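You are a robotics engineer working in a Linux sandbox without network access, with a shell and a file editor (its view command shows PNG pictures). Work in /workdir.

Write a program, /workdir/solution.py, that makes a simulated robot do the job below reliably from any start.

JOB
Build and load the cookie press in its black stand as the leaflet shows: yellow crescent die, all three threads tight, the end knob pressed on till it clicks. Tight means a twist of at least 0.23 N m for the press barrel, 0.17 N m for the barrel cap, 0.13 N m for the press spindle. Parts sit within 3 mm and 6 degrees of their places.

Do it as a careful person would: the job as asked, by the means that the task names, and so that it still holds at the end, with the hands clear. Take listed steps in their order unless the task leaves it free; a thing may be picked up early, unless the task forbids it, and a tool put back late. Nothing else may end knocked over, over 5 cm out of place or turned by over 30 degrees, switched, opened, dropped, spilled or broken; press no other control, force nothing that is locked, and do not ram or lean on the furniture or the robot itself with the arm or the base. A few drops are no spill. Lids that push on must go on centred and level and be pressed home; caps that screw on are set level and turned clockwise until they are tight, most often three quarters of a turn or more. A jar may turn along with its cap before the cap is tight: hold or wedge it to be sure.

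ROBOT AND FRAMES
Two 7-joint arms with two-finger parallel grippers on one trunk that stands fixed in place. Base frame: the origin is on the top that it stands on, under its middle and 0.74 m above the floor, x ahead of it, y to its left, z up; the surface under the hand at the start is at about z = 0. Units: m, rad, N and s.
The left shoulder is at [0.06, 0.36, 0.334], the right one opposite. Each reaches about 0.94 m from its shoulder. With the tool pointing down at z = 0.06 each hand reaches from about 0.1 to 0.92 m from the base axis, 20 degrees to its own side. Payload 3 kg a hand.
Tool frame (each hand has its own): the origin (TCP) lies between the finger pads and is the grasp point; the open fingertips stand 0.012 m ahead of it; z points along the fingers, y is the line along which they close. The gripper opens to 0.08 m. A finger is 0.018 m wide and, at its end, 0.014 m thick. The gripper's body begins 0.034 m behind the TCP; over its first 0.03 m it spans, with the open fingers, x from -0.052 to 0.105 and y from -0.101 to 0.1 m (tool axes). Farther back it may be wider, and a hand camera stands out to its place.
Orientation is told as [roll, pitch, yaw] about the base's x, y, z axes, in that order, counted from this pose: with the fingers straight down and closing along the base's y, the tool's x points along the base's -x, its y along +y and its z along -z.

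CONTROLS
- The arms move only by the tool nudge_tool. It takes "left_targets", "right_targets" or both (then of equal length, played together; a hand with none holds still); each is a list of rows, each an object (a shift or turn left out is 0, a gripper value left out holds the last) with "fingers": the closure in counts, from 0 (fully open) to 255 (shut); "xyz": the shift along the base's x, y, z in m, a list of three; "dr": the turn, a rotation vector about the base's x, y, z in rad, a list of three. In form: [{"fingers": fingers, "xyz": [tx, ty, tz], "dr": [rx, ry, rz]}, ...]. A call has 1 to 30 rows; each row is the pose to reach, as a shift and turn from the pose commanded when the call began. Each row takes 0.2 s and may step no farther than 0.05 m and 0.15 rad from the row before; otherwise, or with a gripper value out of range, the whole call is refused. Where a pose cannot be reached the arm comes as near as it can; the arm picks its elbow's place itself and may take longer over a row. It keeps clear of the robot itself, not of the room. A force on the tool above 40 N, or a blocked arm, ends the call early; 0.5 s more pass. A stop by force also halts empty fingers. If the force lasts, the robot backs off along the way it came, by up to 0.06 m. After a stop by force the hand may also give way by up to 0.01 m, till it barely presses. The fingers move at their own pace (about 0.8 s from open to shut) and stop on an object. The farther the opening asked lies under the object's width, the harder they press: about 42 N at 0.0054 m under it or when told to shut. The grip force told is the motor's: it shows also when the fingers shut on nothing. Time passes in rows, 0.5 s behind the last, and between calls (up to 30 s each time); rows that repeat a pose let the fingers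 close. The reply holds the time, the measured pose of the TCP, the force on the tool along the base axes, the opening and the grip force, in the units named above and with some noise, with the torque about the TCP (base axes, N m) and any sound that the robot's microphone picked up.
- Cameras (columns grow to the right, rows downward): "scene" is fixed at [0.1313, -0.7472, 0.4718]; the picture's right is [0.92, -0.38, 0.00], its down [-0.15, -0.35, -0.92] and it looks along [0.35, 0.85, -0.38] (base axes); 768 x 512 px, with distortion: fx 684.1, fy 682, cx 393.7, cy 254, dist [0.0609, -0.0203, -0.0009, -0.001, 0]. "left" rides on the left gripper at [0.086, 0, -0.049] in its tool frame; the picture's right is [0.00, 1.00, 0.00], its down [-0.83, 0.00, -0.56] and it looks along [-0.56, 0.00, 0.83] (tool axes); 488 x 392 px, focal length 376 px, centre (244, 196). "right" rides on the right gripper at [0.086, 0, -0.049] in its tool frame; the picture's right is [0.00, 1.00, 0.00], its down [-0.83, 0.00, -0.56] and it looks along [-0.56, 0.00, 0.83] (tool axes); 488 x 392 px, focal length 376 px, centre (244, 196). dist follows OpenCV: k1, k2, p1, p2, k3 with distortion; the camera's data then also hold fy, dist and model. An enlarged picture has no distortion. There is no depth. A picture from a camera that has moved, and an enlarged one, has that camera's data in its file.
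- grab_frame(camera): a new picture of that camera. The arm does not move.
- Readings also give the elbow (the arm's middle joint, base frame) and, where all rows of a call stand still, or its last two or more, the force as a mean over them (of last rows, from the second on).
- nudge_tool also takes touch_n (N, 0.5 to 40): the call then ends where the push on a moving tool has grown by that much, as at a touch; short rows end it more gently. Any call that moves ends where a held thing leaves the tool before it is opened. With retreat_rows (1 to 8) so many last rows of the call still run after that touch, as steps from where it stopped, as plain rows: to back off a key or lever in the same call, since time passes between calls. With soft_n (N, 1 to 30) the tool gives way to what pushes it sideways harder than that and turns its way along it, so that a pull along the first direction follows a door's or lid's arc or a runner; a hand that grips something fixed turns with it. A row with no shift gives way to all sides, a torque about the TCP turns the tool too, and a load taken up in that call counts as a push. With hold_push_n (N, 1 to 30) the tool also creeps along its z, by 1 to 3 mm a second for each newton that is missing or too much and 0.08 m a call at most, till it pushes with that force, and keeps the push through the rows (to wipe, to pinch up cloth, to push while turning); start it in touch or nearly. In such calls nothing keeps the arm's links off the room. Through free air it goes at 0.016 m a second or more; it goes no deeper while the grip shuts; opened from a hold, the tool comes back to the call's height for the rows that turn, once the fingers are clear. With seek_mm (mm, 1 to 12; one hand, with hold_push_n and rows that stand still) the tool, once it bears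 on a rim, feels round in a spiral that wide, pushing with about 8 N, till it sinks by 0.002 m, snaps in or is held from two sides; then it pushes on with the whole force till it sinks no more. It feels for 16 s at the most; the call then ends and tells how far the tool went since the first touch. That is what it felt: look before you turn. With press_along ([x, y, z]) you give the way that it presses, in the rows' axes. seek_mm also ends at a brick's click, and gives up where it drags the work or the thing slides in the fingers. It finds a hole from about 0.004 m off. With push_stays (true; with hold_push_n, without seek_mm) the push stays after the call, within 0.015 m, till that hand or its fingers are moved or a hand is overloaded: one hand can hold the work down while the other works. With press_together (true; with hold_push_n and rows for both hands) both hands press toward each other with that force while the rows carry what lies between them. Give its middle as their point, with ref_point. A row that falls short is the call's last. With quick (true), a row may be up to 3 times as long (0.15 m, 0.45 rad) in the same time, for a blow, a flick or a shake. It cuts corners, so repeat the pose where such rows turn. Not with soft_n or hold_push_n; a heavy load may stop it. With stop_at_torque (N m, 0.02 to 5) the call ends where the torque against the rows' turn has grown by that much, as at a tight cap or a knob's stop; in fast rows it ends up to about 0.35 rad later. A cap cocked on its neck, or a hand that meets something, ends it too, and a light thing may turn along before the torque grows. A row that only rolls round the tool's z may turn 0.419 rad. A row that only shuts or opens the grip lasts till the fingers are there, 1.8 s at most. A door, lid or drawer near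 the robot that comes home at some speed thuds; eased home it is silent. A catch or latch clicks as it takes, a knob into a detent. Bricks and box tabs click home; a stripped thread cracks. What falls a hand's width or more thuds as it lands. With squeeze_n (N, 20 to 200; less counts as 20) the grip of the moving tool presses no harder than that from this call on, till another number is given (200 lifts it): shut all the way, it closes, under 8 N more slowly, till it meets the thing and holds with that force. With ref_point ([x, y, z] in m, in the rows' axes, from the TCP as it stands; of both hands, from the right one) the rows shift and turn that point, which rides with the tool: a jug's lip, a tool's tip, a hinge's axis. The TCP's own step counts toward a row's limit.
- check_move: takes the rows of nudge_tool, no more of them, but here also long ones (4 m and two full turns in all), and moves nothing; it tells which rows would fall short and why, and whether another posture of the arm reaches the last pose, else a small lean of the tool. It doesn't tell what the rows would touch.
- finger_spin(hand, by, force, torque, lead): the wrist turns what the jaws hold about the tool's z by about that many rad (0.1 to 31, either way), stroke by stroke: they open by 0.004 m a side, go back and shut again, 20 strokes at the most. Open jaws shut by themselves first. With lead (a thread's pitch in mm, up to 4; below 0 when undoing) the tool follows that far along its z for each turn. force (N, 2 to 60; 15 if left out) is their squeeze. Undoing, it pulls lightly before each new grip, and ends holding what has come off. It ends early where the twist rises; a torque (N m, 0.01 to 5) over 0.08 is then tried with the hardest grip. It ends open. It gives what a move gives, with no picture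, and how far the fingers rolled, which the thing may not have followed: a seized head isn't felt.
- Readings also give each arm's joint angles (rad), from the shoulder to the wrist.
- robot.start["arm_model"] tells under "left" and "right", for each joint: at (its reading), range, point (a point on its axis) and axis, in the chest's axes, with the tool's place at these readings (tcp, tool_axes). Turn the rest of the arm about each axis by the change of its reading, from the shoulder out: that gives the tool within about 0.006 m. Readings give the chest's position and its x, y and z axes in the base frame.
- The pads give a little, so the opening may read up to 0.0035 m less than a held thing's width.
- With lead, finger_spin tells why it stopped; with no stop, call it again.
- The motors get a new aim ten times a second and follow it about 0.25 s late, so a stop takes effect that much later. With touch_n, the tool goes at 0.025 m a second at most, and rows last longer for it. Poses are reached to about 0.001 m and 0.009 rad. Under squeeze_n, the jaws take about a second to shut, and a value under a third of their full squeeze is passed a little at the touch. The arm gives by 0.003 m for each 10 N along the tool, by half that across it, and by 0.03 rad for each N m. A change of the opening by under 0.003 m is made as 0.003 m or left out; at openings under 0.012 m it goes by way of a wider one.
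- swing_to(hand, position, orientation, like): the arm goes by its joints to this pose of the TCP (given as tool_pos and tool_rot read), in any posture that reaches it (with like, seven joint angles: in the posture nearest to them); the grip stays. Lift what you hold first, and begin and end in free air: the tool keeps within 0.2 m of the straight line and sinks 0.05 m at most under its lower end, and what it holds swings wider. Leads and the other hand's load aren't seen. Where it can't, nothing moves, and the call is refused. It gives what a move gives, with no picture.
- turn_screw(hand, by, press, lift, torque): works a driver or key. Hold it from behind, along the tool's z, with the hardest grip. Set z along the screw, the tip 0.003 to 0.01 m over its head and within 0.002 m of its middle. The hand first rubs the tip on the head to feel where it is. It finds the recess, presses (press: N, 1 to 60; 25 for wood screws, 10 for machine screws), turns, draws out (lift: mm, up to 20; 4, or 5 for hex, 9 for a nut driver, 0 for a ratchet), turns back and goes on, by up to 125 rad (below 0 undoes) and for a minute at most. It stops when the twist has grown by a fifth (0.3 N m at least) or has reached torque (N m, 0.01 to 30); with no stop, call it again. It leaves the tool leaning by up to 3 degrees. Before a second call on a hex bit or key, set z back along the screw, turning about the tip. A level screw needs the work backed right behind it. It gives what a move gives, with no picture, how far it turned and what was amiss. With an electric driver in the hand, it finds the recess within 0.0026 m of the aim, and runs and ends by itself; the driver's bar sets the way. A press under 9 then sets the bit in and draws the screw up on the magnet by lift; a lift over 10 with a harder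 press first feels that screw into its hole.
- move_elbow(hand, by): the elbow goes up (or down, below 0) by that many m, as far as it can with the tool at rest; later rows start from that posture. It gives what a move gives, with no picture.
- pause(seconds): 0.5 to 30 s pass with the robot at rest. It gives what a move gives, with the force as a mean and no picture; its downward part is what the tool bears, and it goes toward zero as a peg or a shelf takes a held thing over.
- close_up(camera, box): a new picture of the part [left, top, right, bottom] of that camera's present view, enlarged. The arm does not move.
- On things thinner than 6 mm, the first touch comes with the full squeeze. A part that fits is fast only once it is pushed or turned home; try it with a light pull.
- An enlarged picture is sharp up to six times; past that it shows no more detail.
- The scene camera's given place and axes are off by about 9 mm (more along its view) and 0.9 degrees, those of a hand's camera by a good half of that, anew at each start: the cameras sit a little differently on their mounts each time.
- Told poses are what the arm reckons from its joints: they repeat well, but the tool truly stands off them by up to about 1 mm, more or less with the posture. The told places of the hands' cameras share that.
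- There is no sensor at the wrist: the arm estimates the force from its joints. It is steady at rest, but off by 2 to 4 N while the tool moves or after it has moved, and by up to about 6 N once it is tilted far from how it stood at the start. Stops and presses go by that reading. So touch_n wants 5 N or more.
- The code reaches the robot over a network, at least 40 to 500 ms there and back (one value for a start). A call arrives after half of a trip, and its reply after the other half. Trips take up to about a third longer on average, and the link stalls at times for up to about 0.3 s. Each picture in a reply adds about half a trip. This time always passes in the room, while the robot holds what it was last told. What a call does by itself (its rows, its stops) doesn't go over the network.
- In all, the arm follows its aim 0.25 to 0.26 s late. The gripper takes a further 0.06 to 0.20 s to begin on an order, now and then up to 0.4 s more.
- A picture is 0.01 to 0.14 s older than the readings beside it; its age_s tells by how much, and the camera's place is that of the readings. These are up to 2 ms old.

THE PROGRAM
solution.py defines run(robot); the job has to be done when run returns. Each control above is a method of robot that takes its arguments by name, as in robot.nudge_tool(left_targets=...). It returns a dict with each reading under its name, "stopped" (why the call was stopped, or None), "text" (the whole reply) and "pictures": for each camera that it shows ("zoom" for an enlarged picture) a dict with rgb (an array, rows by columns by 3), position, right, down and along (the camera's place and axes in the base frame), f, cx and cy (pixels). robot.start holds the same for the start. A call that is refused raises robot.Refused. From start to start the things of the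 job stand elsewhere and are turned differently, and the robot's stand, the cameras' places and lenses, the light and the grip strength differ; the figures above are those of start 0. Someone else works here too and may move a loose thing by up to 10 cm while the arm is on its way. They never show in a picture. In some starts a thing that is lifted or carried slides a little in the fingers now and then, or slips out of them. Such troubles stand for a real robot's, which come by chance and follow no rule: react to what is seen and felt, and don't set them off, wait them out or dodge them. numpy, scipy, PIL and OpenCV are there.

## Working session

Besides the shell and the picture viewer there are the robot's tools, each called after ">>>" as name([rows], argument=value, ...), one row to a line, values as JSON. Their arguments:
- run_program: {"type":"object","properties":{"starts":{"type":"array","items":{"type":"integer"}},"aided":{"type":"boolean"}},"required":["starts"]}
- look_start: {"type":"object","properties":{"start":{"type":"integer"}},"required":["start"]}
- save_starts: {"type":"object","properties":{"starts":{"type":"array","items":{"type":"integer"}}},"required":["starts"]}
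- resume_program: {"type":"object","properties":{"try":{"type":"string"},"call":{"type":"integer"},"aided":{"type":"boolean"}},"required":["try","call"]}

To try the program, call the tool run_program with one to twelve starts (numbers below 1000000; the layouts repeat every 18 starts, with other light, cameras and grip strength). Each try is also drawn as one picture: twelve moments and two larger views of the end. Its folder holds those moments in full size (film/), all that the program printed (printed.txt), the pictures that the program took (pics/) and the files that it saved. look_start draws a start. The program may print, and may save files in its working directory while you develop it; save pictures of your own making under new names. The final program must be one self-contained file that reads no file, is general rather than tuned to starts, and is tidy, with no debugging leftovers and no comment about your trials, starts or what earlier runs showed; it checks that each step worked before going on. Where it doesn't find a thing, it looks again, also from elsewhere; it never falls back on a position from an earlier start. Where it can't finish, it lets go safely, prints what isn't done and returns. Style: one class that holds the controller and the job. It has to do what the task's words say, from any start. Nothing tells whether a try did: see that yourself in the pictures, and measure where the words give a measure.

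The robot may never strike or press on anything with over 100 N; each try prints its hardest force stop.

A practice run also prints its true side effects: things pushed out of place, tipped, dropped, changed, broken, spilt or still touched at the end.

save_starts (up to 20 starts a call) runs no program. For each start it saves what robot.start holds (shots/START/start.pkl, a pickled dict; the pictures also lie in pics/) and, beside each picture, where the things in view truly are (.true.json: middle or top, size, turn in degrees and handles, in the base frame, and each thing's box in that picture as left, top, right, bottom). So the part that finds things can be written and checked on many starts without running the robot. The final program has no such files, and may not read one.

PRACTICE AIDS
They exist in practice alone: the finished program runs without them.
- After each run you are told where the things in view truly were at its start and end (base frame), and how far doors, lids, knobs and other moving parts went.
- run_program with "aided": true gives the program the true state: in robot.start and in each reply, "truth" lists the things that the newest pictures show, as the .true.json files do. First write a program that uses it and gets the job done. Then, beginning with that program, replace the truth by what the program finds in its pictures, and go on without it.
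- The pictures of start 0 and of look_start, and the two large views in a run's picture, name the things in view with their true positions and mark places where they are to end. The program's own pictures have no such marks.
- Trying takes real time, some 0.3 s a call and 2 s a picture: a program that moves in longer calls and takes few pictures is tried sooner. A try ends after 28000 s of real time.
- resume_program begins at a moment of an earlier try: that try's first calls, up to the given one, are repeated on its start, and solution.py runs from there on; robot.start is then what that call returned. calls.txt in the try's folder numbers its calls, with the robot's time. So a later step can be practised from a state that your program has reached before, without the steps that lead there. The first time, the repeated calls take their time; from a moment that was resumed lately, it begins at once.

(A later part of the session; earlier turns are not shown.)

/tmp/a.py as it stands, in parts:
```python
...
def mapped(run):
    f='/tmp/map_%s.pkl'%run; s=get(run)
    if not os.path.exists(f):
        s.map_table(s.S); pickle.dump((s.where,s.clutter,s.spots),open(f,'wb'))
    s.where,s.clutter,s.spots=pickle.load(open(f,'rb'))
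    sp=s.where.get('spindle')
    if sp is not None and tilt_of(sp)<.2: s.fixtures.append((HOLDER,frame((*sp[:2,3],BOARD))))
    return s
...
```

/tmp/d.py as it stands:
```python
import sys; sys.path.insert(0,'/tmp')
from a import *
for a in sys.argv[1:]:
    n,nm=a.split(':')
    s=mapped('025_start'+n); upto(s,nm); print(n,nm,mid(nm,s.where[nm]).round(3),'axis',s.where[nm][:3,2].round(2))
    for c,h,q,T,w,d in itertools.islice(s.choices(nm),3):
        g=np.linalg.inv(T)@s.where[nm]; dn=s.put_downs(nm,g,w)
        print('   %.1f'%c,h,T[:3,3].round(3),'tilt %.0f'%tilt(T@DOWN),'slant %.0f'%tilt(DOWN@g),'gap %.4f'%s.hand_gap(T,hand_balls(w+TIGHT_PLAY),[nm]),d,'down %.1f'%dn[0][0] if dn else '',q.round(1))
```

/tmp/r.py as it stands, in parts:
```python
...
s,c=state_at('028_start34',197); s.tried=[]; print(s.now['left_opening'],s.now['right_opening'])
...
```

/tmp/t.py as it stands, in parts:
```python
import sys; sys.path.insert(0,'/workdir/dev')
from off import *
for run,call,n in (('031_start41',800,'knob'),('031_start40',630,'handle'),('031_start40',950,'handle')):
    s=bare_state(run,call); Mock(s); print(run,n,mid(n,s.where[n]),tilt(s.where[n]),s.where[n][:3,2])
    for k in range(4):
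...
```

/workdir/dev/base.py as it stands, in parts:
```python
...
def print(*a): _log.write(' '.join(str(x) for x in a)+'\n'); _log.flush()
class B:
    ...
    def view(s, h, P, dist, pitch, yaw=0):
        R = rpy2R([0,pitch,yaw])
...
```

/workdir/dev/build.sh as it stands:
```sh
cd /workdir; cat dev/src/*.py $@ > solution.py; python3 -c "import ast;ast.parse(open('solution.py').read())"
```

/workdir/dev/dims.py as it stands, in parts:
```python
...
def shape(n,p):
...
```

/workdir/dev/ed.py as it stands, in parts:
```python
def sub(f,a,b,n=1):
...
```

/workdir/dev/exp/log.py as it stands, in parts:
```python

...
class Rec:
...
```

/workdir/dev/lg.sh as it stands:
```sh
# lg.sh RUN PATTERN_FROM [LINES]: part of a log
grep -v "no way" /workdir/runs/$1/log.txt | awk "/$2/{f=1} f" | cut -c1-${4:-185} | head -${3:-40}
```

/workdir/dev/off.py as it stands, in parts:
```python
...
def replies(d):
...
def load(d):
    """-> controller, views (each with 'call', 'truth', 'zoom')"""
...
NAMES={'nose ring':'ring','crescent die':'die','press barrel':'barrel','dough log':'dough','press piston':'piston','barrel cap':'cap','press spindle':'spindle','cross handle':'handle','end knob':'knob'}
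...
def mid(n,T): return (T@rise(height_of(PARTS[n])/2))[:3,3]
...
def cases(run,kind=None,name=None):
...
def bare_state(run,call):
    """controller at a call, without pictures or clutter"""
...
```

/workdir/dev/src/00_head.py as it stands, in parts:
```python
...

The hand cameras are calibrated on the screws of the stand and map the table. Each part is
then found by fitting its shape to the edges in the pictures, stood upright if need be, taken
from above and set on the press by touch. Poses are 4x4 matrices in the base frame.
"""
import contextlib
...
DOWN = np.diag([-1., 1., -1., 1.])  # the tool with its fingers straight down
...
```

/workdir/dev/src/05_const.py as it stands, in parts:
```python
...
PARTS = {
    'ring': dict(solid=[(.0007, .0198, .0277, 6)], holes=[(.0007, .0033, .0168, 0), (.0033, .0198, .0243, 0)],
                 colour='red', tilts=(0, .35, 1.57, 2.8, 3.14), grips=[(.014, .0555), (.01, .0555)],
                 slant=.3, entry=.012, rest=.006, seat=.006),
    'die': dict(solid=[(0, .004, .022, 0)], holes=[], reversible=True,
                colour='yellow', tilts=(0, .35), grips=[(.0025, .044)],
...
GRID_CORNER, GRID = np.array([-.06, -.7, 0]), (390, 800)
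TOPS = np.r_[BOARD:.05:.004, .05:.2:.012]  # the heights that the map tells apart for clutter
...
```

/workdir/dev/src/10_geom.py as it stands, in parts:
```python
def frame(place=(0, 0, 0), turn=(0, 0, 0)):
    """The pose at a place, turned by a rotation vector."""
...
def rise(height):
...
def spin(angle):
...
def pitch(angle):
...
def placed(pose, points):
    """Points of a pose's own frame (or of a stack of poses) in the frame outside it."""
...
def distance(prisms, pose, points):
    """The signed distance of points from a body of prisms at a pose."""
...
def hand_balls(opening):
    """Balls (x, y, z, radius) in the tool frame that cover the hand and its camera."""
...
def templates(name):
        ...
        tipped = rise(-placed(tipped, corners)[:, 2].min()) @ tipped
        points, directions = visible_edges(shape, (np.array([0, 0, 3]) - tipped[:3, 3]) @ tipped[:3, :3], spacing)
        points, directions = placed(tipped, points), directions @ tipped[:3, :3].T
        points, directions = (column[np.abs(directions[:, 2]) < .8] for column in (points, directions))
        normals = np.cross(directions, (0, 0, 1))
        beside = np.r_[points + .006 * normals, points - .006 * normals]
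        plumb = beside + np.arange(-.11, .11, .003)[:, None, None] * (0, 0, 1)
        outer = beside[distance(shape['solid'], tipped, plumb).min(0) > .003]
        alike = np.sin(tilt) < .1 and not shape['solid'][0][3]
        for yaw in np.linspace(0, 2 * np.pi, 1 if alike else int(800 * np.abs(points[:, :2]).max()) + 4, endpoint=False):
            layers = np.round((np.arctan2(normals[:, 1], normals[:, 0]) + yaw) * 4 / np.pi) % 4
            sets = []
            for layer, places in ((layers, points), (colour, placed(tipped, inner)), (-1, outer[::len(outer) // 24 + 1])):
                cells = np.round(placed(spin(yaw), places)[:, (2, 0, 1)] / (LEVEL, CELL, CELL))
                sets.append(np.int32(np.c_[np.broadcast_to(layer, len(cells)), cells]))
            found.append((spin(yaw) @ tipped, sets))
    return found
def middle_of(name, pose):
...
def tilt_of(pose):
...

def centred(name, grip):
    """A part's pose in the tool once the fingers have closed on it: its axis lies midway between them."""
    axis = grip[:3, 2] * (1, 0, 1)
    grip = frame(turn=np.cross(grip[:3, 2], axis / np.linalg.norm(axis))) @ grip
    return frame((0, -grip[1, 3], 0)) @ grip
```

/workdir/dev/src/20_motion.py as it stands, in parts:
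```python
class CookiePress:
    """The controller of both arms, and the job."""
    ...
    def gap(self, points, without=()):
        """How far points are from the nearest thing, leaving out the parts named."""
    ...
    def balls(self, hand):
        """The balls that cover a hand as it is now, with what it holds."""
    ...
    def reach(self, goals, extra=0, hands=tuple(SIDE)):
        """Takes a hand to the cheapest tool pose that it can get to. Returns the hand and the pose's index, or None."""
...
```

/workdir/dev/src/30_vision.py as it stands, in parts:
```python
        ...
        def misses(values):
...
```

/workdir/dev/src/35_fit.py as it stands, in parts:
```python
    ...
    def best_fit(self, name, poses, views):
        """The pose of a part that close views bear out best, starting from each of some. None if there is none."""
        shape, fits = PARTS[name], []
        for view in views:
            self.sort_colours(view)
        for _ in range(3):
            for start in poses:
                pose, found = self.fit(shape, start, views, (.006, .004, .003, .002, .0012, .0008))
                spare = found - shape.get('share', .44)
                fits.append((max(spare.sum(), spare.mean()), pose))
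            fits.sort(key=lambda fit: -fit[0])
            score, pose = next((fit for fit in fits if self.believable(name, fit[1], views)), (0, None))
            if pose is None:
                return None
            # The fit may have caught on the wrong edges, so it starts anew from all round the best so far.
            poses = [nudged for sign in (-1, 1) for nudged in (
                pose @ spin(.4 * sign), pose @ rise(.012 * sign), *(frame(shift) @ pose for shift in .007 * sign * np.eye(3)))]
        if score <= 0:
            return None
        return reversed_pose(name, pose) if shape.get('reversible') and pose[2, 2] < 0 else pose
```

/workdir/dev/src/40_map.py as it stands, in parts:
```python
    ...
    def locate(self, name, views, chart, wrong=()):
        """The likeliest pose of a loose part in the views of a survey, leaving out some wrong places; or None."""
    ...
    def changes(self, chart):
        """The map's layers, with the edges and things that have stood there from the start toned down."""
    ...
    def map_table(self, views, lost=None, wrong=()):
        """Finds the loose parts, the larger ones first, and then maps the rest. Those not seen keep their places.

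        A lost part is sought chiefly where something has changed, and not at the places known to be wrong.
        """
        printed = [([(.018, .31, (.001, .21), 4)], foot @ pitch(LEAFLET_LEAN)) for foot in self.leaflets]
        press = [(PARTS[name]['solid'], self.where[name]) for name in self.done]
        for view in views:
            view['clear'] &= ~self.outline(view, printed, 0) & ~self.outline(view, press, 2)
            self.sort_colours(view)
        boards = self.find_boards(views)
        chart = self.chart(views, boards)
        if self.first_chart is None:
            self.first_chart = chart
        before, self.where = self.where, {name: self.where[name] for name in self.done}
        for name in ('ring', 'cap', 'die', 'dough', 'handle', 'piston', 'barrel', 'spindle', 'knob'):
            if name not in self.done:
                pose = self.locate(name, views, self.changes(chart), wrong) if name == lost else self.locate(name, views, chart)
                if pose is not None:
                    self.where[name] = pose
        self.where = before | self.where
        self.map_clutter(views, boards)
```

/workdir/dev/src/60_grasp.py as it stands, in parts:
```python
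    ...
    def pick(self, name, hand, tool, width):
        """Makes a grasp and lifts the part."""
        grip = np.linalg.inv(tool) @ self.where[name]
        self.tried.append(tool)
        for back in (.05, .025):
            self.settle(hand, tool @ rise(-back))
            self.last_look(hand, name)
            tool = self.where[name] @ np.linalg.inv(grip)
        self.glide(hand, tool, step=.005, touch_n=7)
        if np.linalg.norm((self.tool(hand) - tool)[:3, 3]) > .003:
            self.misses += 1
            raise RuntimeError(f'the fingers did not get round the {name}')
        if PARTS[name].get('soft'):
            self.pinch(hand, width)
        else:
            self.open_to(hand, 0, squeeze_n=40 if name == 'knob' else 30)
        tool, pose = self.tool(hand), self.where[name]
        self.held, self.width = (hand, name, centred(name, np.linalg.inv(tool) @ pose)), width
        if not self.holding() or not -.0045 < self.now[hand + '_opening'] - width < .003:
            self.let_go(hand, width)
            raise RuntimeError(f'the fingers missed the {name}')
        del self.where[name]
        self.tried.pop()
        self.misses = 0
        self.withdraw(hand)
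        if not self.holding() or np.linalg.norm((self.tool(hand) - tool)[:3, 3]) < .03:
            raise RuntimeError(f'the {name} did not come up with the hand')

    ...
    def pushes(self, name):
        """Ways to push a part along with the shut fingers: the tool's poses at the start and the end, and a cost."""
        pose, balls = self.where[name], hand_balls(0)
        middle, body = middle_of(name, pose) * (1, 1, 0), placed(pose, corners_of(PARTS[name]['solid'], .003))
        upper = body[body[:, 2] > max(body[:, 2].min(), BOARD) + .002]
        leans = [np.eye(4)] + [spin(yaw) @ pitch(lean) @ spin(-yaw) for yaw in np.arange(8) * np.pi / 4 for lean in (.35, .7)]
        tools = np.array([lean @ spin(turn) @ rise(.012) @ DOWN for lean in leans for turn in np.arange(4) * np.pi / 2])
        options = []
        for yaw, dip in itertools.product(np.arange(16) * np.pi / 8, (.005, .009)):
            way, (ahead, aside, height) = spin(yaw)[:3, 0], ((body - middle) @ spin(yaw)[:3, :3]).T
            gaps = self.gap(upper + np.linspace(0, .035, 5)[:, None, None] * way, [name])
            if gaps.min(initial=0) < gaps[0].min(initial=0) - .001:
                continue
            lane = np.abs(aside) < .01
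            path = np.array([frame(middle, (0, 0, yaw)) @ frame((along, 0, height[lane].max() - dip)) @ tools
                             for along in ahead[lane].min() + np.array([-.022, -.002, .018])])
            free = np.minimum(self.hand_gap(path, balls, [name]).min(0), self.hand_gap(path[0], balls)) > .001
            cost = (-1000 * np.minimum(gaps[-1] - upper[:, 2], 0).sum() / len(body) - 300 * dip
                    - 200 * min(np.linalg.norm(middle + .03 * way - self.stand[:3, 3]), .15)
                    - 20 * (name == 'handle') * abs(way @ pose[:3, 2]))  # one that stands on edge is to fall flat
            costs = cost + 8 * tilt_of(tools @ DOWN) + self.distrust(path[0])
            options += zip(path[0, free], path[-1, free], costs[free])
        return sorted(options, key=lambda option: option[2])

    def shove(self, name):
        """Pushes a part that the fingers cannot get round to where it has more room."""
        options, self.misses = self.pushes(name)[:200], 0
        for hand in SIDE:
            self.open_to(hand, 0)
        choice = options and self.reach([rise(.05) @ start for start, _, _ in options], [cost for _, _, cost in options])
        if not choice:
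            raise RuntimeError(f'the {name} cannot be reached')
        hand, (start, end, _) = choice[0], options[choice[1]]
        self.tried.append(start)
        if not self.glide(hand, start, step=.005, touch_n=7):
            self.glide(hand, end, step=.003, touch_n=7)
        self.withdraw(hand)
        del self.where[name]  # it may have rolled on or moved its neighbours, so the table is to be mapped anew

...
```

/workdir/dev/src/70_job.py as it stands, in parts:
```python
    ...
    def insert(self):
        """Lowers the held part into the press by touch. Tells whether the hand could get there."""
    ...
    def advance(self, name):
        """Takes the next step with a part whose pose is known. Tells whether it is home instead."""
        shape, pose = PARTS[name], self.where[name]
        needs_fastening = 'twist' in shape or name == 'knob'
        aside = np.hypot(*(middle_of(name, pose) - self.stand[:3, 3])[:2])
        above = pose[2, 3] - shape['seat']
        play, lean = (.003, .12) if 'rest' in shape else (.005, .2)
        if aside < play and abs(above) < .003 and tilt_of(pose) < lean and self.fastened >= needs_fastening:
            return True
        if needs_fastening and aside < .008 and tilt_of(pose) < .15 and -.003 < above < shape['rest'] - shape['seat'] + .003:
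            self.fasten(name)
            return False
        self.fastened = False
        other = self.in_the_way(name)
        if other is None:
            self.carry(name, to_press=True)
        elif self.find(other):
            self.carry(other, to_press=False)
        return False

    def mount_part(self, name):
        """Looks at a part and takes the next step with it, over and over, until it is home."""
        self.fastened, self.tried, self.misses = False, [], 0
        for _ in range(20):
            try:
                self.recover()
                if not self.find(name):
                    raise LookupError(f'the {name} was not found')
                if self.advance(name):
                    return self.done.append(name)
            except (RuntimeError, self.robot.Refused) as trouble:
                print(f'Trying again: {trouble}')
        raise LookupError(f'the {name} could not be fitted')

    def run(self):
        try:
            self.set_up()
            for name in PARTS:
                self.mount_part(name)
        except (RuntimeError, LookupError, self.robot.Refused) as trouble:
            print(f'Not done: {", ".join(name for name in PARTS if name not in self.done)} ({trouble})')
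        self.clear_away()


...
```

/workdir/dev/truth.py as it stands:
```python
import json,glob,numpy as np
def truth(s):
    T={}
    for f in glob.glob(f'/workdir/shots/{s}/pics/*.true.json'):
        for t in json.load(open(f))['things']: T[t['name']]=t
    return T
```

```bash
cd /workdir; cat > /tmp/t2.py <<'E'
import sys; sys.path.insert(0,'/workdir/dev')
from off import *
s=bare_state('031_start41',800); print({k:mid(k,p) for k,p in s.where.items()}, s.done, s.wall)
for pr,p in s.fixtures: print(pr,p[:3,3])
b=hand_balls(0)
for lean in (0,.35,.7):
  for turn in range(4):
    T=frame((.31,.025,.015))@spin(-np.pi/2)@pitch(lean)@spin(np.pi/2)@spin(turn*np.pi/2)@rise(.012)@DOWN
    g=s.gap(placed(T,b[:,:3]))-b[:,3]; print(lean,turn,g.min(),b[g.argmin()])
E
python3 /tmp/t2.py
```

```text
{'ring': array([0.3299, 0.0806, 0.0161]), 'die': array([0.3302, 0.0811, 0.0111]), 'barrel': array([0.3296, 0.0802, 0.0598]), 'dough': array([0.3295, 0.0807, 0.0392]), 'piston': array([0.3299, 0.0798, 0.0839]), 'cap': array([0.3301, 0.0803, 0.1109]), 'spindle': array([0.3301, 0.0798, 0.1591]), 'handle': array([0.3298, 0.0806, 0.1978]), 'knob': array([0.3414, 0.0252, 0.0098])} ['ring', 'die', 'barrel', 'dough', 'piston', 'cap', 'spindle', 'handle'] 0.724
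[(0, 1.2, 0.05, 0), (0, 0.1, (0.07, 0.09), 4)] [0. 0. 0.]
[(0, 0.149, 0.097, 0), (0, 0.4, 0.068, 0)] [0.06 0.36 0.  ]
[(0, 0.149, 0.097, 0), (0, 0.4, 0.068, 0)] [ 0.06 -0.36  0.  ]
[(0, 0.0075, (0.042, 0.042), 4), (0, 0.012, 0.035, 0)] [0.3299 0.0807 0.    ]
[(0, 0.31, (0.09, 0.218), 4)] [ 0.5757  0.0684 -0.043 ]
[(0, 0.31, (0.09, 0.218), 4)] [ 0.6085  0.77   -0.043 ]
[(0, 0.03, 0.013, 0)] [ 0.359  -0.2096  0.008 ]
0 0 -0.029248076181745224 [ 0.     0.039 -0.085  0.03 ]
0 1 -0.023228355436249286 [-0.04   0.    -0.064  0.025]
0 2 -0.029248076181745224 [ 0.    -0.039 -0.085  0.03 ]
0 3 -0.024300120443165027 [ 0.05   0.    -0.078  0.018]
0.35 0 -0.028148689533682287 [ 0.     0.078 -0.064  0.03 ]
0.35 1 -0.004732757458916586 [-0.04   0.    -0.064  0.025]
0.35 2 -0.028148689533682287 [ 0.    -0.078 -0.064  0.03 ]
0.35 3 -0.021956696641994487 [ 0.085  0.    -0.067  0.029]
0.7 0 -0.015899202174218266 [-0.014 -0.095 -0.042  0.011]
0.7 1 -0.008335970619729148 [ 0.085  0.    -0.067  0.029]
0.7 2 -0.015899202174218266 [-0.014  0.095 -0.042  0.011]
0.7 3 -0.002972925033962709 [ 0.085  0.    -0.067  0.029]
```

```bash
cd /workdir; python3 - <<'E'
import sys; sys.path.insert(0,'dev')
from ed import *
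sub('60_grasp.py',"""        leans = [np.eye(4)] + [spin(yaw) @ pitch(lean) @ spin(-yaw) for yaw in np.arange(8) * np.pi / 4 for lean in (.35, .7)]
        tools = np.array([lean @ spin(turn) @ rise(.012) @ DOWN for lean in leans for turn in np.arange(4) * np.pi / 2])
""","""        tools = np.array([spin(turn) @ pitch(lean) @ rise(.012) @ DOWN
                          for turn in np.arange(4) * np.pi / 2 for lean in np.linspace(-1, 1, 17)])
""")
E
python3 /tmp/t.py
```

```text
031_start41 knob [0.3414 0.0252 0.0098] 87.24668862846822 [ 0.9896 -0.1353  0.048 ]
27 0.7s
    [0.374  0.0325 0.0216] [-0.037  -0.0153  0.    ] tilt 29 cost -12.5
    [0.31   0.0194 0.0216] [0.04 0.   0.  ] tilt 29 cost -11.8
   -> [0.3155 0.0144 0.0098] tilt 28.647889756541154 effort 80.26007350466567
031_start40 handle [ 0.2897 -0.133   0.0215] 89.22227169958788 [-0.9248 -0.3803  0.0136]
639 0.9s
    [ 0.3131 -0.1096  0.0388] [-0.0283 -0.0283  0.    ] tilt 0 cost -48.1
    [ 0.3162 -0.122   0.0388] [-0.037  -0.0153  0.    ] tilt 0 cost -47.9
   -> [ 0.2699 -0.1528  0.0215] tilt 7.161972439135313 effort 200
031_start40 handle [ 0.2688 -0.0761  0.0078] 0.0 [0. 0. 1.]
37 0.6s
    [ 0.3355 -0.0818  0.0163] [-0.04  0.    0.  ] tilt 29 cost -12.2
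    [ 0.3333 -0.1028  0.0174] [-0.037   0.0153  0.    ] tilt 14 cost -11.2
   -> [ 0.2408 -0.0761  0.0078] tilt 28.647889756541154 effort 67.58747349955237
```

```bash
cd /workdir; python3 - <<'E'
import sys; sys.path.insert(0,'dev')
from ed import *
sub('60_grasp.py',"- 20 * (name == 'handle')","- 60 * (name == 'handle')")
sub('60_grasp.py',"[rise(.05) @ start for start, _, _ in options]","[start @ rise(-.05) for start, _, _ in options]")
E
python3 /tmp/t.py | grep -- "->"; sed -n 737,744p runs/031_start41/calls.txt | cut -c1-110;  sed -n 550,558p runs/031_start40/calls.txt | cut -c1-110; ls dev/exp
cat > dev/exp/resume.py <<'E'

def _set_up(s):
    import glob
    best=None
    for f in glob.glob('/workdir/runs/%s/cases.pkl'%RESUME[0]):
        f=open(f,'rb')
        while True:
            try: c=pickle.load(f)
            except EOFError: break
            if c['call']<=RESUME[1]: best=c
    s.__dict__.update(best['state']); s.held=None
    s.wall=max(f[0,3] for f in s.leaflets)+.19
    s.where.pop([n for n in PARTS if n not in s.done][0],None)
    s.clutter=np.full((*GRID,len(TOPS)),.4,np.float32); s.first_chart=np.zeros((11,34,*GRID),np.int8)
CookiePress.set_up=_set_up
_mp=CookiePress.mount_part
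CookiePress.mount_part=lambda s,n: None if n in s.done else _mp(s,n)
E
echo "RESUME=('031_start41',740)" > /tmp/r.py; bash dev/build.sh dev/exp/log.py dev/exp/trace.py dev/exp/cases.py /tmp/r.py dev/exp/resume.py
```

```text
   -> [0.3155 0.0144 0.0098] tilt 28.647889756541154 effort 80.26007350466567
   -> [ 0.2639 -0.1437  0.0215] tilt 7.161972439135313 effort 200
   -> [ 0.2408 -0.0761  0.0078] tilt 28.647889756541154 effort 67.58747349955237
737 1649.6 s nudge_tool
738 1650.8 s pause
739 1652.2 s swing_to
740 1653.8 s nudge_tool
741 1655.4 s nudge_tool
742 1656.6 s pause
743 1658.3 s swing_to
744 1659.7 s swing_to
550 1387.5 s nudge_tool
551 1388.8 s pause
552 1390.6 s swing_to
553 1392.2 s nudge_tool
554 1395.0 s nudge_tool
555 1396.3 s pause
556 1400.6 s swing_to
557 1403.1 s swing_to
558 1406.3 s swing_to
cases.py
collect.py
drops.py
faults.py
log.py
probe.py
survey1.py
trace.py
```

>>> resume_program(try="031_start41", call=742, aided=true)

```text
start 41: the program ran to its end; ended at 2042 s after 178 calls; force stops 0; side effects: none; picture: runs/032_start41/film.png
truly, at the start (base frame, m): nose ring middle [0.407, 0.252, 0.018], turned 94.0 degrees; crescent die middle [0.273, 0.298, 0.018], turned -88.0 degrees; dough log middle [0.335, 0.321, 0.034], turned -92.0 degrees; press piston middle [0.404, -0.034, 0.028], turned 12.0 degrees; cross handle middle [0.245, -0.171, 0.015], turned 146.0 degrees; press barrel middle [0.532, 0.319, 0.025], turned 155.0 degrees; barrel cap middle [0.274, -0.266, 0.02], turned -123.0 degrees; press spindle middle [0.36, -0.21, 0.063], turned -90.0 degrees; end knob middle [0.369, 0.014, 0.009], turned 150.0 degrees; cookie press leaflet middle [0.601, 0.073, 0.133], turned -82.0 degrees; thumb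 nut middle [0.46, 0.47, 0.008], turned -90.0 degrees; die board middle [0.318, 0.3, 0.008], turned -88.0 degrees; upper bearing block middle [0.393, 0.505, 0.019], turned -90.0 degrees; star die middle [0.269, 0.383, 0.018], turned -88.0 degrees; flower die middle [0.276, 0.214, 0.018], turned -88.0 degrees; middle bearing block middle [0.325, 0.505, 0.021], turned -90.0 degrees
truly, at the end (base frame, m): nose ring middle [0.33, 0.08, 0.016], turned 149.0 degrees; dough log middle [0.329, 0.082, 0.039], turned -96.0 degrees; press piston middle [0.33, 0.08, 0.085], turned 9.0 degrees; cross handle middle [0.33, 0.079, 0.198], turned 177.0 degrees; press barrel middle [0.33, 0.08, 0.06], turned -108.0 degrees; barrel cap middle [0.33, 0.08, 0.112], turned -151.0 degrees; press spindle middle [0.33, 0.08, 0.16], turned 118.0 degrees; end knob middle [0.33, 0.08, 0.214], turned -59.0 degrees; bridge bar middle [0.467, 0.77, 0.006], turned -90.0 degrees; handwheel roller middle [0.266, 1.02, 0.036], turned -90.0 degrees
```

```bash
cd /workdir; bash dev/lg.sh 032_start41 "map_table" 34 190; echo "RESUME=('031_start40',554)" > /tmp/r.py; bash dev/build.sh dev/exp/log.py dev/exp/trace.py dev/exp/cases.py /tmp/r.py dev/exp/resume.py
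```

```text
  28 1693 map_table 12 views; missing []; leaflets ['[0.5020 0.0580 0.0000 t0.0 y8.0]', '[0.5340 0.7700 0.0000 t0.0 y0.0]'] (15s)
  42 1734 study knob mid [0.3413 0.0252 0.0101] t87.0 y80.5 true [0.342, 0.025, 0.01] t88 y86.0 share 0.74 (5s)
  42 1734 approach none (4s)
  49 1766 shove done 
  78 1808 map_table 12 views; missing []; leaflets ['[0.5020 0.0580 0.0000 t0.0 y8.0]', '[0.5340 0.7700 0.0000 t0.0 y0.0]'] (14s)
  92 1848 study knob mid [0.37   0.0261 0.0104] t89.1 y90.9 true [0.371, 0.026, 0.01] t88 y95.0 share 0.65 (6s)
  92 1848 approach none (3s)
  99 1878 shove done 
 128 1917 map_table 12 views; missing []; leaflets ['[0.5020 0.0580 0.0000 t0.0 y8.0]', '[0.5340 0.7700 0.0000 t0.0 y0.0]'] (14s)
 135 1940 study knob mid [0.3967 0.039  0.0099] t84.8 y113.3 true [0.397, 0.039, 0.01] t88 y117.0 share 0.69 (6s)
 142 1972 approach right tool [0.4026 0.0391 0.0191 t20.8 y-151.4] grip [10.3 0.0 13.3 | -53.8 0.0 -84.6] direct True (6s)
 149 1980 glide right goal [0.4027 0.0392 0.0190 t20.9 y-151.6] at [0.4029 0.0392 0.0208 t20.9 y-151.5] touch F[-2.9, -2.1, 2.7] 
 153 1986 pick open 0.0187 force 28.1 grip [10.1 0.0 15.1 | -53.9 -0.0 -84.6] 
 158 1994 check_grip [10.5 0.0 15.8 | -53.7 -0.0 -84.5] mid [0.3297 0.0808 0.235 ] true [0.33, 0.081, 0.235] t1 y-59.0 share 0.61 
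 160 1999 glide right goal [0.3407 0.0779 0.2138 t69.7 y-14.6] at [0.3407 0.0777 0.2217 t69.8 y-14.2] touch F[-3.9, -0.5, 1.4] 
 162 2003 call heard: snap 
 162 2003 press {} at [0.3418 0.0780 0.2165 t70.2 y-13.8] heard: snap 
 176 2034 study knob mid [0.3302 0.0804 0.2131] t3.5 y-23.0 true [0.33, 0.08, 0.214] t0 y-59.0 share 0.69 (4s)
```

>>> resume_program(try="031_start40", call=555, aided=true)

```text
start 40: the program ran to its end; ended at 2082 s after 254 calls; force stops 0; side effects: none; picture: runs/033_start40/film.png
truly, at the start (base frame, m): nose ring middle [0.351, 0.094, 0.016], turned 77.0 degrees; crescent die middle [0.218, 0.185, 0.018], turned -94.0 degrees; dough log middle [0.331, 0.185, 0.034], turned 25.0 degrees; press piston middle [0.248, -0.338, 0.028], turned -58.0 degrees; cross handle middle [0.324, -0.219, 0.015], turned 132.0 degrees; press barrel middle [0.31, 0.295, 0.03], turned 25.0 degrees; barrel cap middle [0.368, -0.111, 0.02], turned 138.0 degrees; press spindle middle [0.31, -0.31, 0.063], turned -90.0 degrees; end knob middle [0.174, -0.141, 0.009], turned 10.0 degrees; cookie press leaflet middle [0.544, -0.086, 0.133], turned -93.0 degrees; spindle board middle [0.27, -0.225, 0.019], turned -90.0 degrees; thumb nut middle [0.41, 0.37, 0.008], turned -90.0 degrees; upper bearing block middle [0.343, 0.405, 0.019], turned -90.0 degrees; die board middle [0.262, 0.182, 0.008], turned -94.0 degrees; dough chute middle [0.42, 0.48, 0.017], turned -90.0 degrees; star die middle [0.223, 0.27, 0.018], turned -94.0 degrees
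truly, at the end (base frame, m): nose ring middle [0.28, -0.02, 0.016], turned 150.0 degrees; crescent die middle [0.281, -0.02, 0.011], turned -77.0 degrees; dough log middle [0.281, -0.018, 0.039], turned 16.0 degrees; press piston middle [0.251, -0.104, 0.028], turned -35.0 degrees; cross handle middle [0.28, -0.019, 0.133], turned 130.0 degrees; press barrel middle [0.28, -0.02, 0.06], turned 31.0 degrees; barrel cap middle [0.28, -0.02, 0.111], turned -47.0 degrees; press spindle middle [0.249, -0.19, 0.018], turned -66.0 degrees; end knob middle [0.173, -0.141, 0.009], turned 10.0 degrees; dough roller leaflet middle [0.584, 0.67, 0.133], turned -90.0 degrees
Not done: handle, knob (the handle was not found)
```

```bash
cd /workdir; bash dev/lg.sh 033_start40 "map_table" 14 170; python3 - <<'E'
import sys; sys.path.insert(0,'dev')
from off import *
R=replies('runs/033_start40'); seen={}
for n,k,r in R[:30]:
    for t in r.get('truth',[]):
        if t['name'] in NAMES: seen.setdefault(t['name'],(t['centre'],t.get('tilt')))
print(seen)
E
```

```text
  28 1355 map_table 12 views; missing []; leaflets ['[0.4440 -0.0820 0.0000 t0.0 y-2.0]', '[0.4880 0.6700 0.0000 t0.0 y0.0]'] (16s)
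  35 1382 study handle mid [ 0.3143 -0.1353  0.0157] t0.0 y129.2 true [0.315, -0.135, 0.015] t0 y129.0 share 0.63 (10s)
  37 1397 approach left tool [0.3151 -0.1362 0.0271 t10.0 y-50.8] grip [2.0 0.0 18.3 | -9.9 0.0 -0.0] direct True 
  46 1410 pick open 0.0258 force 25.0 grip [3.0 0.0 17.8 | -10.0 -0.0 0.1] 
  52 1417 check_grip [3.0 0.0 18.2 | -9.9 0.0 0.1] mid [ 0.2795 -0.0202  0.2341] true [0.279, -0.02, 0.234] t0 y130.0 share 0.59 
  54 1424 glide left goal [0.2798 -0.0201 0.2014 t9.9 y-50.6] at [0.2801 -0.0200 0.2011 t10.0 y-50.8]  F[0.0, -2.6, -0.6] 
  61 1437 study handle unknown true [0.28, -0.019, 0.133] t0 y130.0 share 0.26 (18s)
  89 1500 map_table 12 views; missing []; leaflets ['[0.4440 -0.0820 0.0000 t0.0 y-2.0]', '[0.4880 0.6700 0.0000 t0.0 y0.0]'] (19s)
  96 1532 study handle unknown true [0.28, -0.019, 0.133] t0 y130.0 share 0.41 (9s)
  96 1532 map_table 12 views; missing []; leaflets ['[0.4440 -0.0820 0.0000 t0.0 y-2.0]', '[0.4880 0.6700 0.0000 t0.0 y0.0]'] (16s)
 105 1571 study handle unknown true [0.28, -0.019, 0.133] t0 y130.0 share 0.30 (10s)
 105 1571 map_table 12 views; missing []; leaflets ['[0.4440 -0.0820 0.0000 t0.0 y-2.0]', '[0.4880 0.6700 0.0000 t0.0 y0.0]'] (17s)
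 118 1625 study handle unknown true [0.28, -0.019, 0.133] t0 y130.0 share 0.35 (12s)
 122 1642 study handle unknown true [0.28, -0.019, 0.133] t0 y130.0 share 0.26 (18s)
{'nose ring': ([0.28, -0.02, 0.016], 0), 'crescent die': ([0.281, -0.02, 0.011], 0), 'dough log': ([0.281, -0.018, 0.039], 0), 'press piston': ([0.251, -0.104, 0.028], 0), 'cross handle': ([0.315, -0.135, 0.015], 0), 'press barrel': ([0.28, -0.02, 0.06], 0), 'barrel cap': ([0.28, -0.02, 0.111], 0), 'press spindle': ([0.249, -0.189, 0.018], 85), 'end knob': ([0.173, -0.141, 0.009], 0)}
```

```bash
cd /workdir; bash dev/build.sh; python3 -m pyflakes solution.py 2>&1 | head; awk 'length>120 {print FILENAME":"FNR": "length": "$0}' dev/src/*.py | cut -c1-230; python3 - <<'E'
import ast,re,collections
src=open('/workdir/solution.py').read(); t=ast.parse(src)
names=[n.name for n in ast.walk(t) if isinstance(n,ast.FunctionDef)]+[x.id for n in t.body if isinstance(n,ast.Assign) for tg in n.targets for x in ast.walk(tg) if isinstance(x,ast.Name)]
print([n for n in names if len(re.findall(r'\b%s\b'%n,src))<2])
for f in ast.walk(t):
    if isinstance(f,ast.FunctionDef):
        st={x.id for x in ast.walk(f) if isinstance(x,ast.Name) and isinstance(x.ctx,ast.Store)}|{a.arg for a in f.args.args}
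        ld={x.id for x in ast.walk(f) if isinstance(x,ast.Name) and isinstance(x.ctx,ast.Load)}
        u=st-ld-{'_'}
        if u: print(f.name,u)
E
nproc; free -g | head -2
```

```text
python3.13: No module named pyflakes
dev/src/05_const.py:28: 127:     'cap': dict(solid=[(.0005, .0155, .028, 0), (.0155, .03, .011, 0)], holes=[(.0005, .012, .0235, 0), (.012, .03, .0063, 0)],
dev/src/05_const.py:31: 128:     'spindle': dict(solid=[(0, .076, .005, 0), (.076, .085, .0112, 0), (.085, .099, .006, 6), (.099, .1085, .004, 0)], holes=[],
dev/src/05_const.py:34: 134:     'handle': dict(solid=[(.0005, .014, (.0445, .006), 4), (.0005, .014, .0142, 0)], holes=[(.0005, .014, .0063, 6)], reversible=True,
dev/src/10_geom.py:161: 121:         for yaw in np.linspace(0, 2 * np.pi, 1 if alike else int(800 * np.abs(points[:, :2]).max()) + 4, endpoint=False):
dev/src/10_geom.py:164: 122:             for layer, places in ((layers, points), (colour, placed(tipped, inner)), (-1, outer[::len(outer) // 24 + 1])):
dev/src/20_motion.py:234: 121:         """Takes a hand 6 cm back along its fingers, or with a load straight up; the other way if that one is blocked."""
dev/src/30_vision.py:109: 123:         good = [view['hand'] for (view, _, _), off in zip(sightings, misses(values).reshape(-1, 2)) if np.hypot(*off) < .7]
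dev/src/35_fit.py:95: 127:                 pose @ spin(.4 * sign), pose @ rise(.012 * sign), *(frame(shift) @ pose for shift in .007 * sign * np.eye(3)))]
dev/src/40_map.py:67: 127:             levels.append(np.int8(100 * np.dstack([layer[..., :2], -layer[..., :2], layer[..., 2:-1], glass, layer[..., -1]])))
dev/src/40_map.py:166: 128:                 pose = self.locate(name, views, self.changes(chart), wrong) if name == lost else self.locate(name, views, chart)
dev/src/60_grasp.py:62: 125:             if not len(tools) or (distance(shape['solid'], pose, placed(tools[0], balls[:, :3])) - balls[:, 3]).min() < .003:
dev/src/60_grasp.py:122: 121:         """Takes a hand to the best grasp that it can get to, but 6 cm short. Returns the hand and the grasp, or None."""
dev/src/60_grasp.py:288: 122:         choice = options and self.reach([start @ rise(-.05) for start, _, _ in options], [cost for _, _, cost in options])
dev/src/60_grasp.py:302: 123:         way = max((frame(middle_of(name, pose), (0, 0, np.arctan2(pose[1, 2], pose[0, 2]) + turn)) for turn in (0, np.pi)),
dev/src/70_job.py:143: 125:         if needs_fastening and aside < .008 and tilt_of(pose) < .15 and -.003 < above < shape['rest'] - shape['seat'] + .003:
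['__init__']
centred {'name'}
project {'self'}
from_above {'self'}
match_map {'self'}
put_downs {'self'}
2
               total        used        free      shared  buff/cache   available
Mem:               3           0           3           0           0           3
```

```bash
cd /workdir; python3 - <<'E'
import sys; sys.path.insert(0,'dev')
from ed import *
sub('00_head.py','''The hand cameras are calibrated on the screws of the stand and map the table. Each part is
then found by fitting its shape to the edges in the pictures, stood upright if need be, taken
from above and set on the press by touch. Poses are 4x4 matrices in the base frame.
''','''The arms and their cameras are calibrated on the screws of the stand, and the table is mapped.
Each part is then found by fitting its shape to the edges in the pictures, stood upright if
need be, set on the press by touch, and looked at there before the next one is fetched.
Poses are 4x4 matrices in the base frame.
''')
sub('05_const.py',"""(.0155, .03, .011, 0)], holes=[(.0005, .012, .0235, 0), (.012, .03, .0063, 0)],
""","""(.0155, .03, .011, 0)],
                holes=[(.0005, .012, .0235, 0), (.012, .03, .0063, 0)],
""")
sub('05_const.py',"""(.099, .1085, .004, 0)], holes=[],
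                    colour='steel',""","""(.099, .1085, .004, 0)],
                    holes=[], colour='steel',""")
sub('05_const.py',"""(.0005, .014, .0142, 0)], holes=[(.0005, .014, .0063, 6)], reversible=True,
""","""(.0005, .014, .0142, 0)],
                   holes=[(.0005, .014, .0063, 6)], reversible=True,
""")
sub('10_geom.py',"""        for yaw in np.linspace(0, 2 * np.pi, 1 if alike else int(800 * np.abs(points[:, :2]).max()) + 4, endpoint=False):
""","""        count = 1 if alike else int(800 * np.abs(points[:, :2]).max()) + 4
        for yaw in np.linspace(0, 2 * np.pi, count, endpoint=False):
""")
sub('10_geom.py',"""        alike = np""","""        outer = outer[::len(outer) // 24 + 1]
        alike = np""")
sub('10_geom.py',"(-1, outer[::len(outer) // 24 + 1])):","(-1, outer)):")
sub('10_geom.py',"def centred(name, grip):","def centred(grip):")
sub('60_grasp.py',"centred(name, ","centred(",2)
sub('20_motion.py','"""Takes a hand 6 cm back along its fingers, or with a load straight up; the other way if that one is blocked."""','"""Takes a hand 6 cm back along its fingers, or with a load straight up; the other way if that is blocked."""')
sub('30_vision.py',"""        good = [view['hand'] for (view, _, _), off in zip(sightings, misses(values).reshape(-1, 2)) if np.hypot(*off) < .7]
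""","""        errors = np.linalg.norm(misses(values).reshape(-1, 2), axis=1)
        good = [view['hand'] for (view, _, _), error in zip(sightings, errors) if error < .7]
""")
sub('35_fit.py',"""            poses = [nudged for sign in (-1, 1) for nudged in (
                pose @ spin(.4 * sign), pose @ rise(.012 * sign), *(frame(shift) @ pose for shift in .007 * sign * np.eye(3)))]
""","""            poses = [pose @ change for sign in (-1, 1) for change in (spin(.4 * sign), rise(.012 * sign))]
            poses += [frame(.007 * sign * axis) @ pose for sign in (-1, 1) for axis in np.eye(3)]
""")
sub('40_map.py',"""            levels.append(np.int8(100 * np.dstack([layer[..., :2], -layer[..., :2], layer[..., 2:-1], glass, layer[..., -1]])))
""","""            edges, colours, things = layer[..., :2], layer[..., 2:-1], layer[..., -1]
            levels.append(np.int8(100 * np.dstack([edges, -edges, colours, glass, things])))
""")
sub('40_map.py',"""            if name not in self.done:
                pose = self.locate(name, views, self.changes(chart), wrong) if name == lost else self.locate(name, views, chart)
                if pose is not None:
                    self.where[name] = pose
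""","""            if name == lost:
                pose = self.locate(name, views, self.changes(chart), wrong)
            else:
                pose = None if name in self.done else self.locate(name, views, chart)
            if pose is not None:
                self.where[name] = pose
""")
sub('60_grasp.py',"""            if not len(tools) or (distance(shape['solid'], pose, placed(tools[0], balls[:, :3])) - balls[:, 3]).min() < .003:
                continue
""","""            if not len(tools):
                continue
            if (distance(shape['solid'], pose, placed(tools[0], balls[:, :3])) - balls[:, 3]).min() < .003:
                continue  # the hand would run into the part itself
""")
sub('60_grasp.py','"""Takes a hand to the best grasp that it can get to, but 6 cm short. Returns the hand and the grasp, or None."""','"""Takes a hand to 6 cm short of the best grasp within reach. Returns the hand and the grasp, or None."""')
sub('60_grasp.py',"""        choice = options and self.reach([start @ rise(-.05) for start, _, _ in options], [cost for _, _, cost in options])
""","""        choice = options and self.reach([start @ rise(-.05) for start, _, _ in options],
                                        [cost for _, _, cost in options])
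""")
sub('60_grasp.py',"""        way = max((frame(middle_of(name, pose), (0, 0, np.arctan2(pose[1, 2], pose[0, 2]) + turn)) for turn in (0, np.pi)),
""","""        heading = np.arctan2(pose[1, 2], pose[0, 2])
        way = max((frame(middle_of(name, pose), (0, 0, heading + turn)) for turn in (0, np.pi)),
""")
sub('70_job.py',"""        if needs_fastening and aside < .008 and tilt_of(pose) < .15 and -.003 < above < shape['rest'] - shape['seat'] + .003:
""","""        in_line = aside < .008 and tilt_of(pose) < .15
        if needs_fastening and in_line and -.003 < above < shape['rest'] - shape['seat'] + .003:
""")
sub('70_job.py',"""        if aside < play and abs(above) < .003 and tilt_of(pose) < lean and self.fastened >= needs_fastening:
""","""        if aside < play and abs(above) < .003 and tilt_of(pose) < lean and (self.fastened or not needs_fastening):
""")
sub('70_job.py',"""                if self.advance(name):
                    return self.done.append(name)
""","""                if self.advance(name):
                    self.done.append(name)
                    return
""")
sub('70_job.py',"""        except (RuntimeError, LookupError, self.robot.Refused) as trouble:
            print(f'Not done""","""            print('The press is built and loaded.')
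        except Exception as trouble:  # whatever went wrong, the hands still have to let go and be cleared away
            print(f'Not done""")
E
bash dev/build.sh; awk 'length>120' solution.py; sed -i 's/^def print(\*a): log(.*$/def print(*a): log("   !!!",*a,traceback.format_exc() if "Not done" in a[0] else ""); _print(*a)/' dev/exp/trace.py; bash dev/build.sh dev/exp/log.py dev/exp/trace.py dev/exp/cases.py; python3 /tmp/t.py | grep -- "->"; grep -n "def print" solution.py
```

```text
   -> [0.3155 0.0144 0.0098] tilt 28.647889756541154 effort 80.26007350466567
   -> [ 0.2639 -0.1437  0.0215] tilt 7.161972439135313 effort 200
   -> [ 0.2408 -0.0761  0.0078] tilt 28.647889756541154 effort 67.58747349955237
1612:def print(*a): log("   !!!",*a,traceback.format_exc() if "Not done" in a[0] else ""); _print(*a)
```

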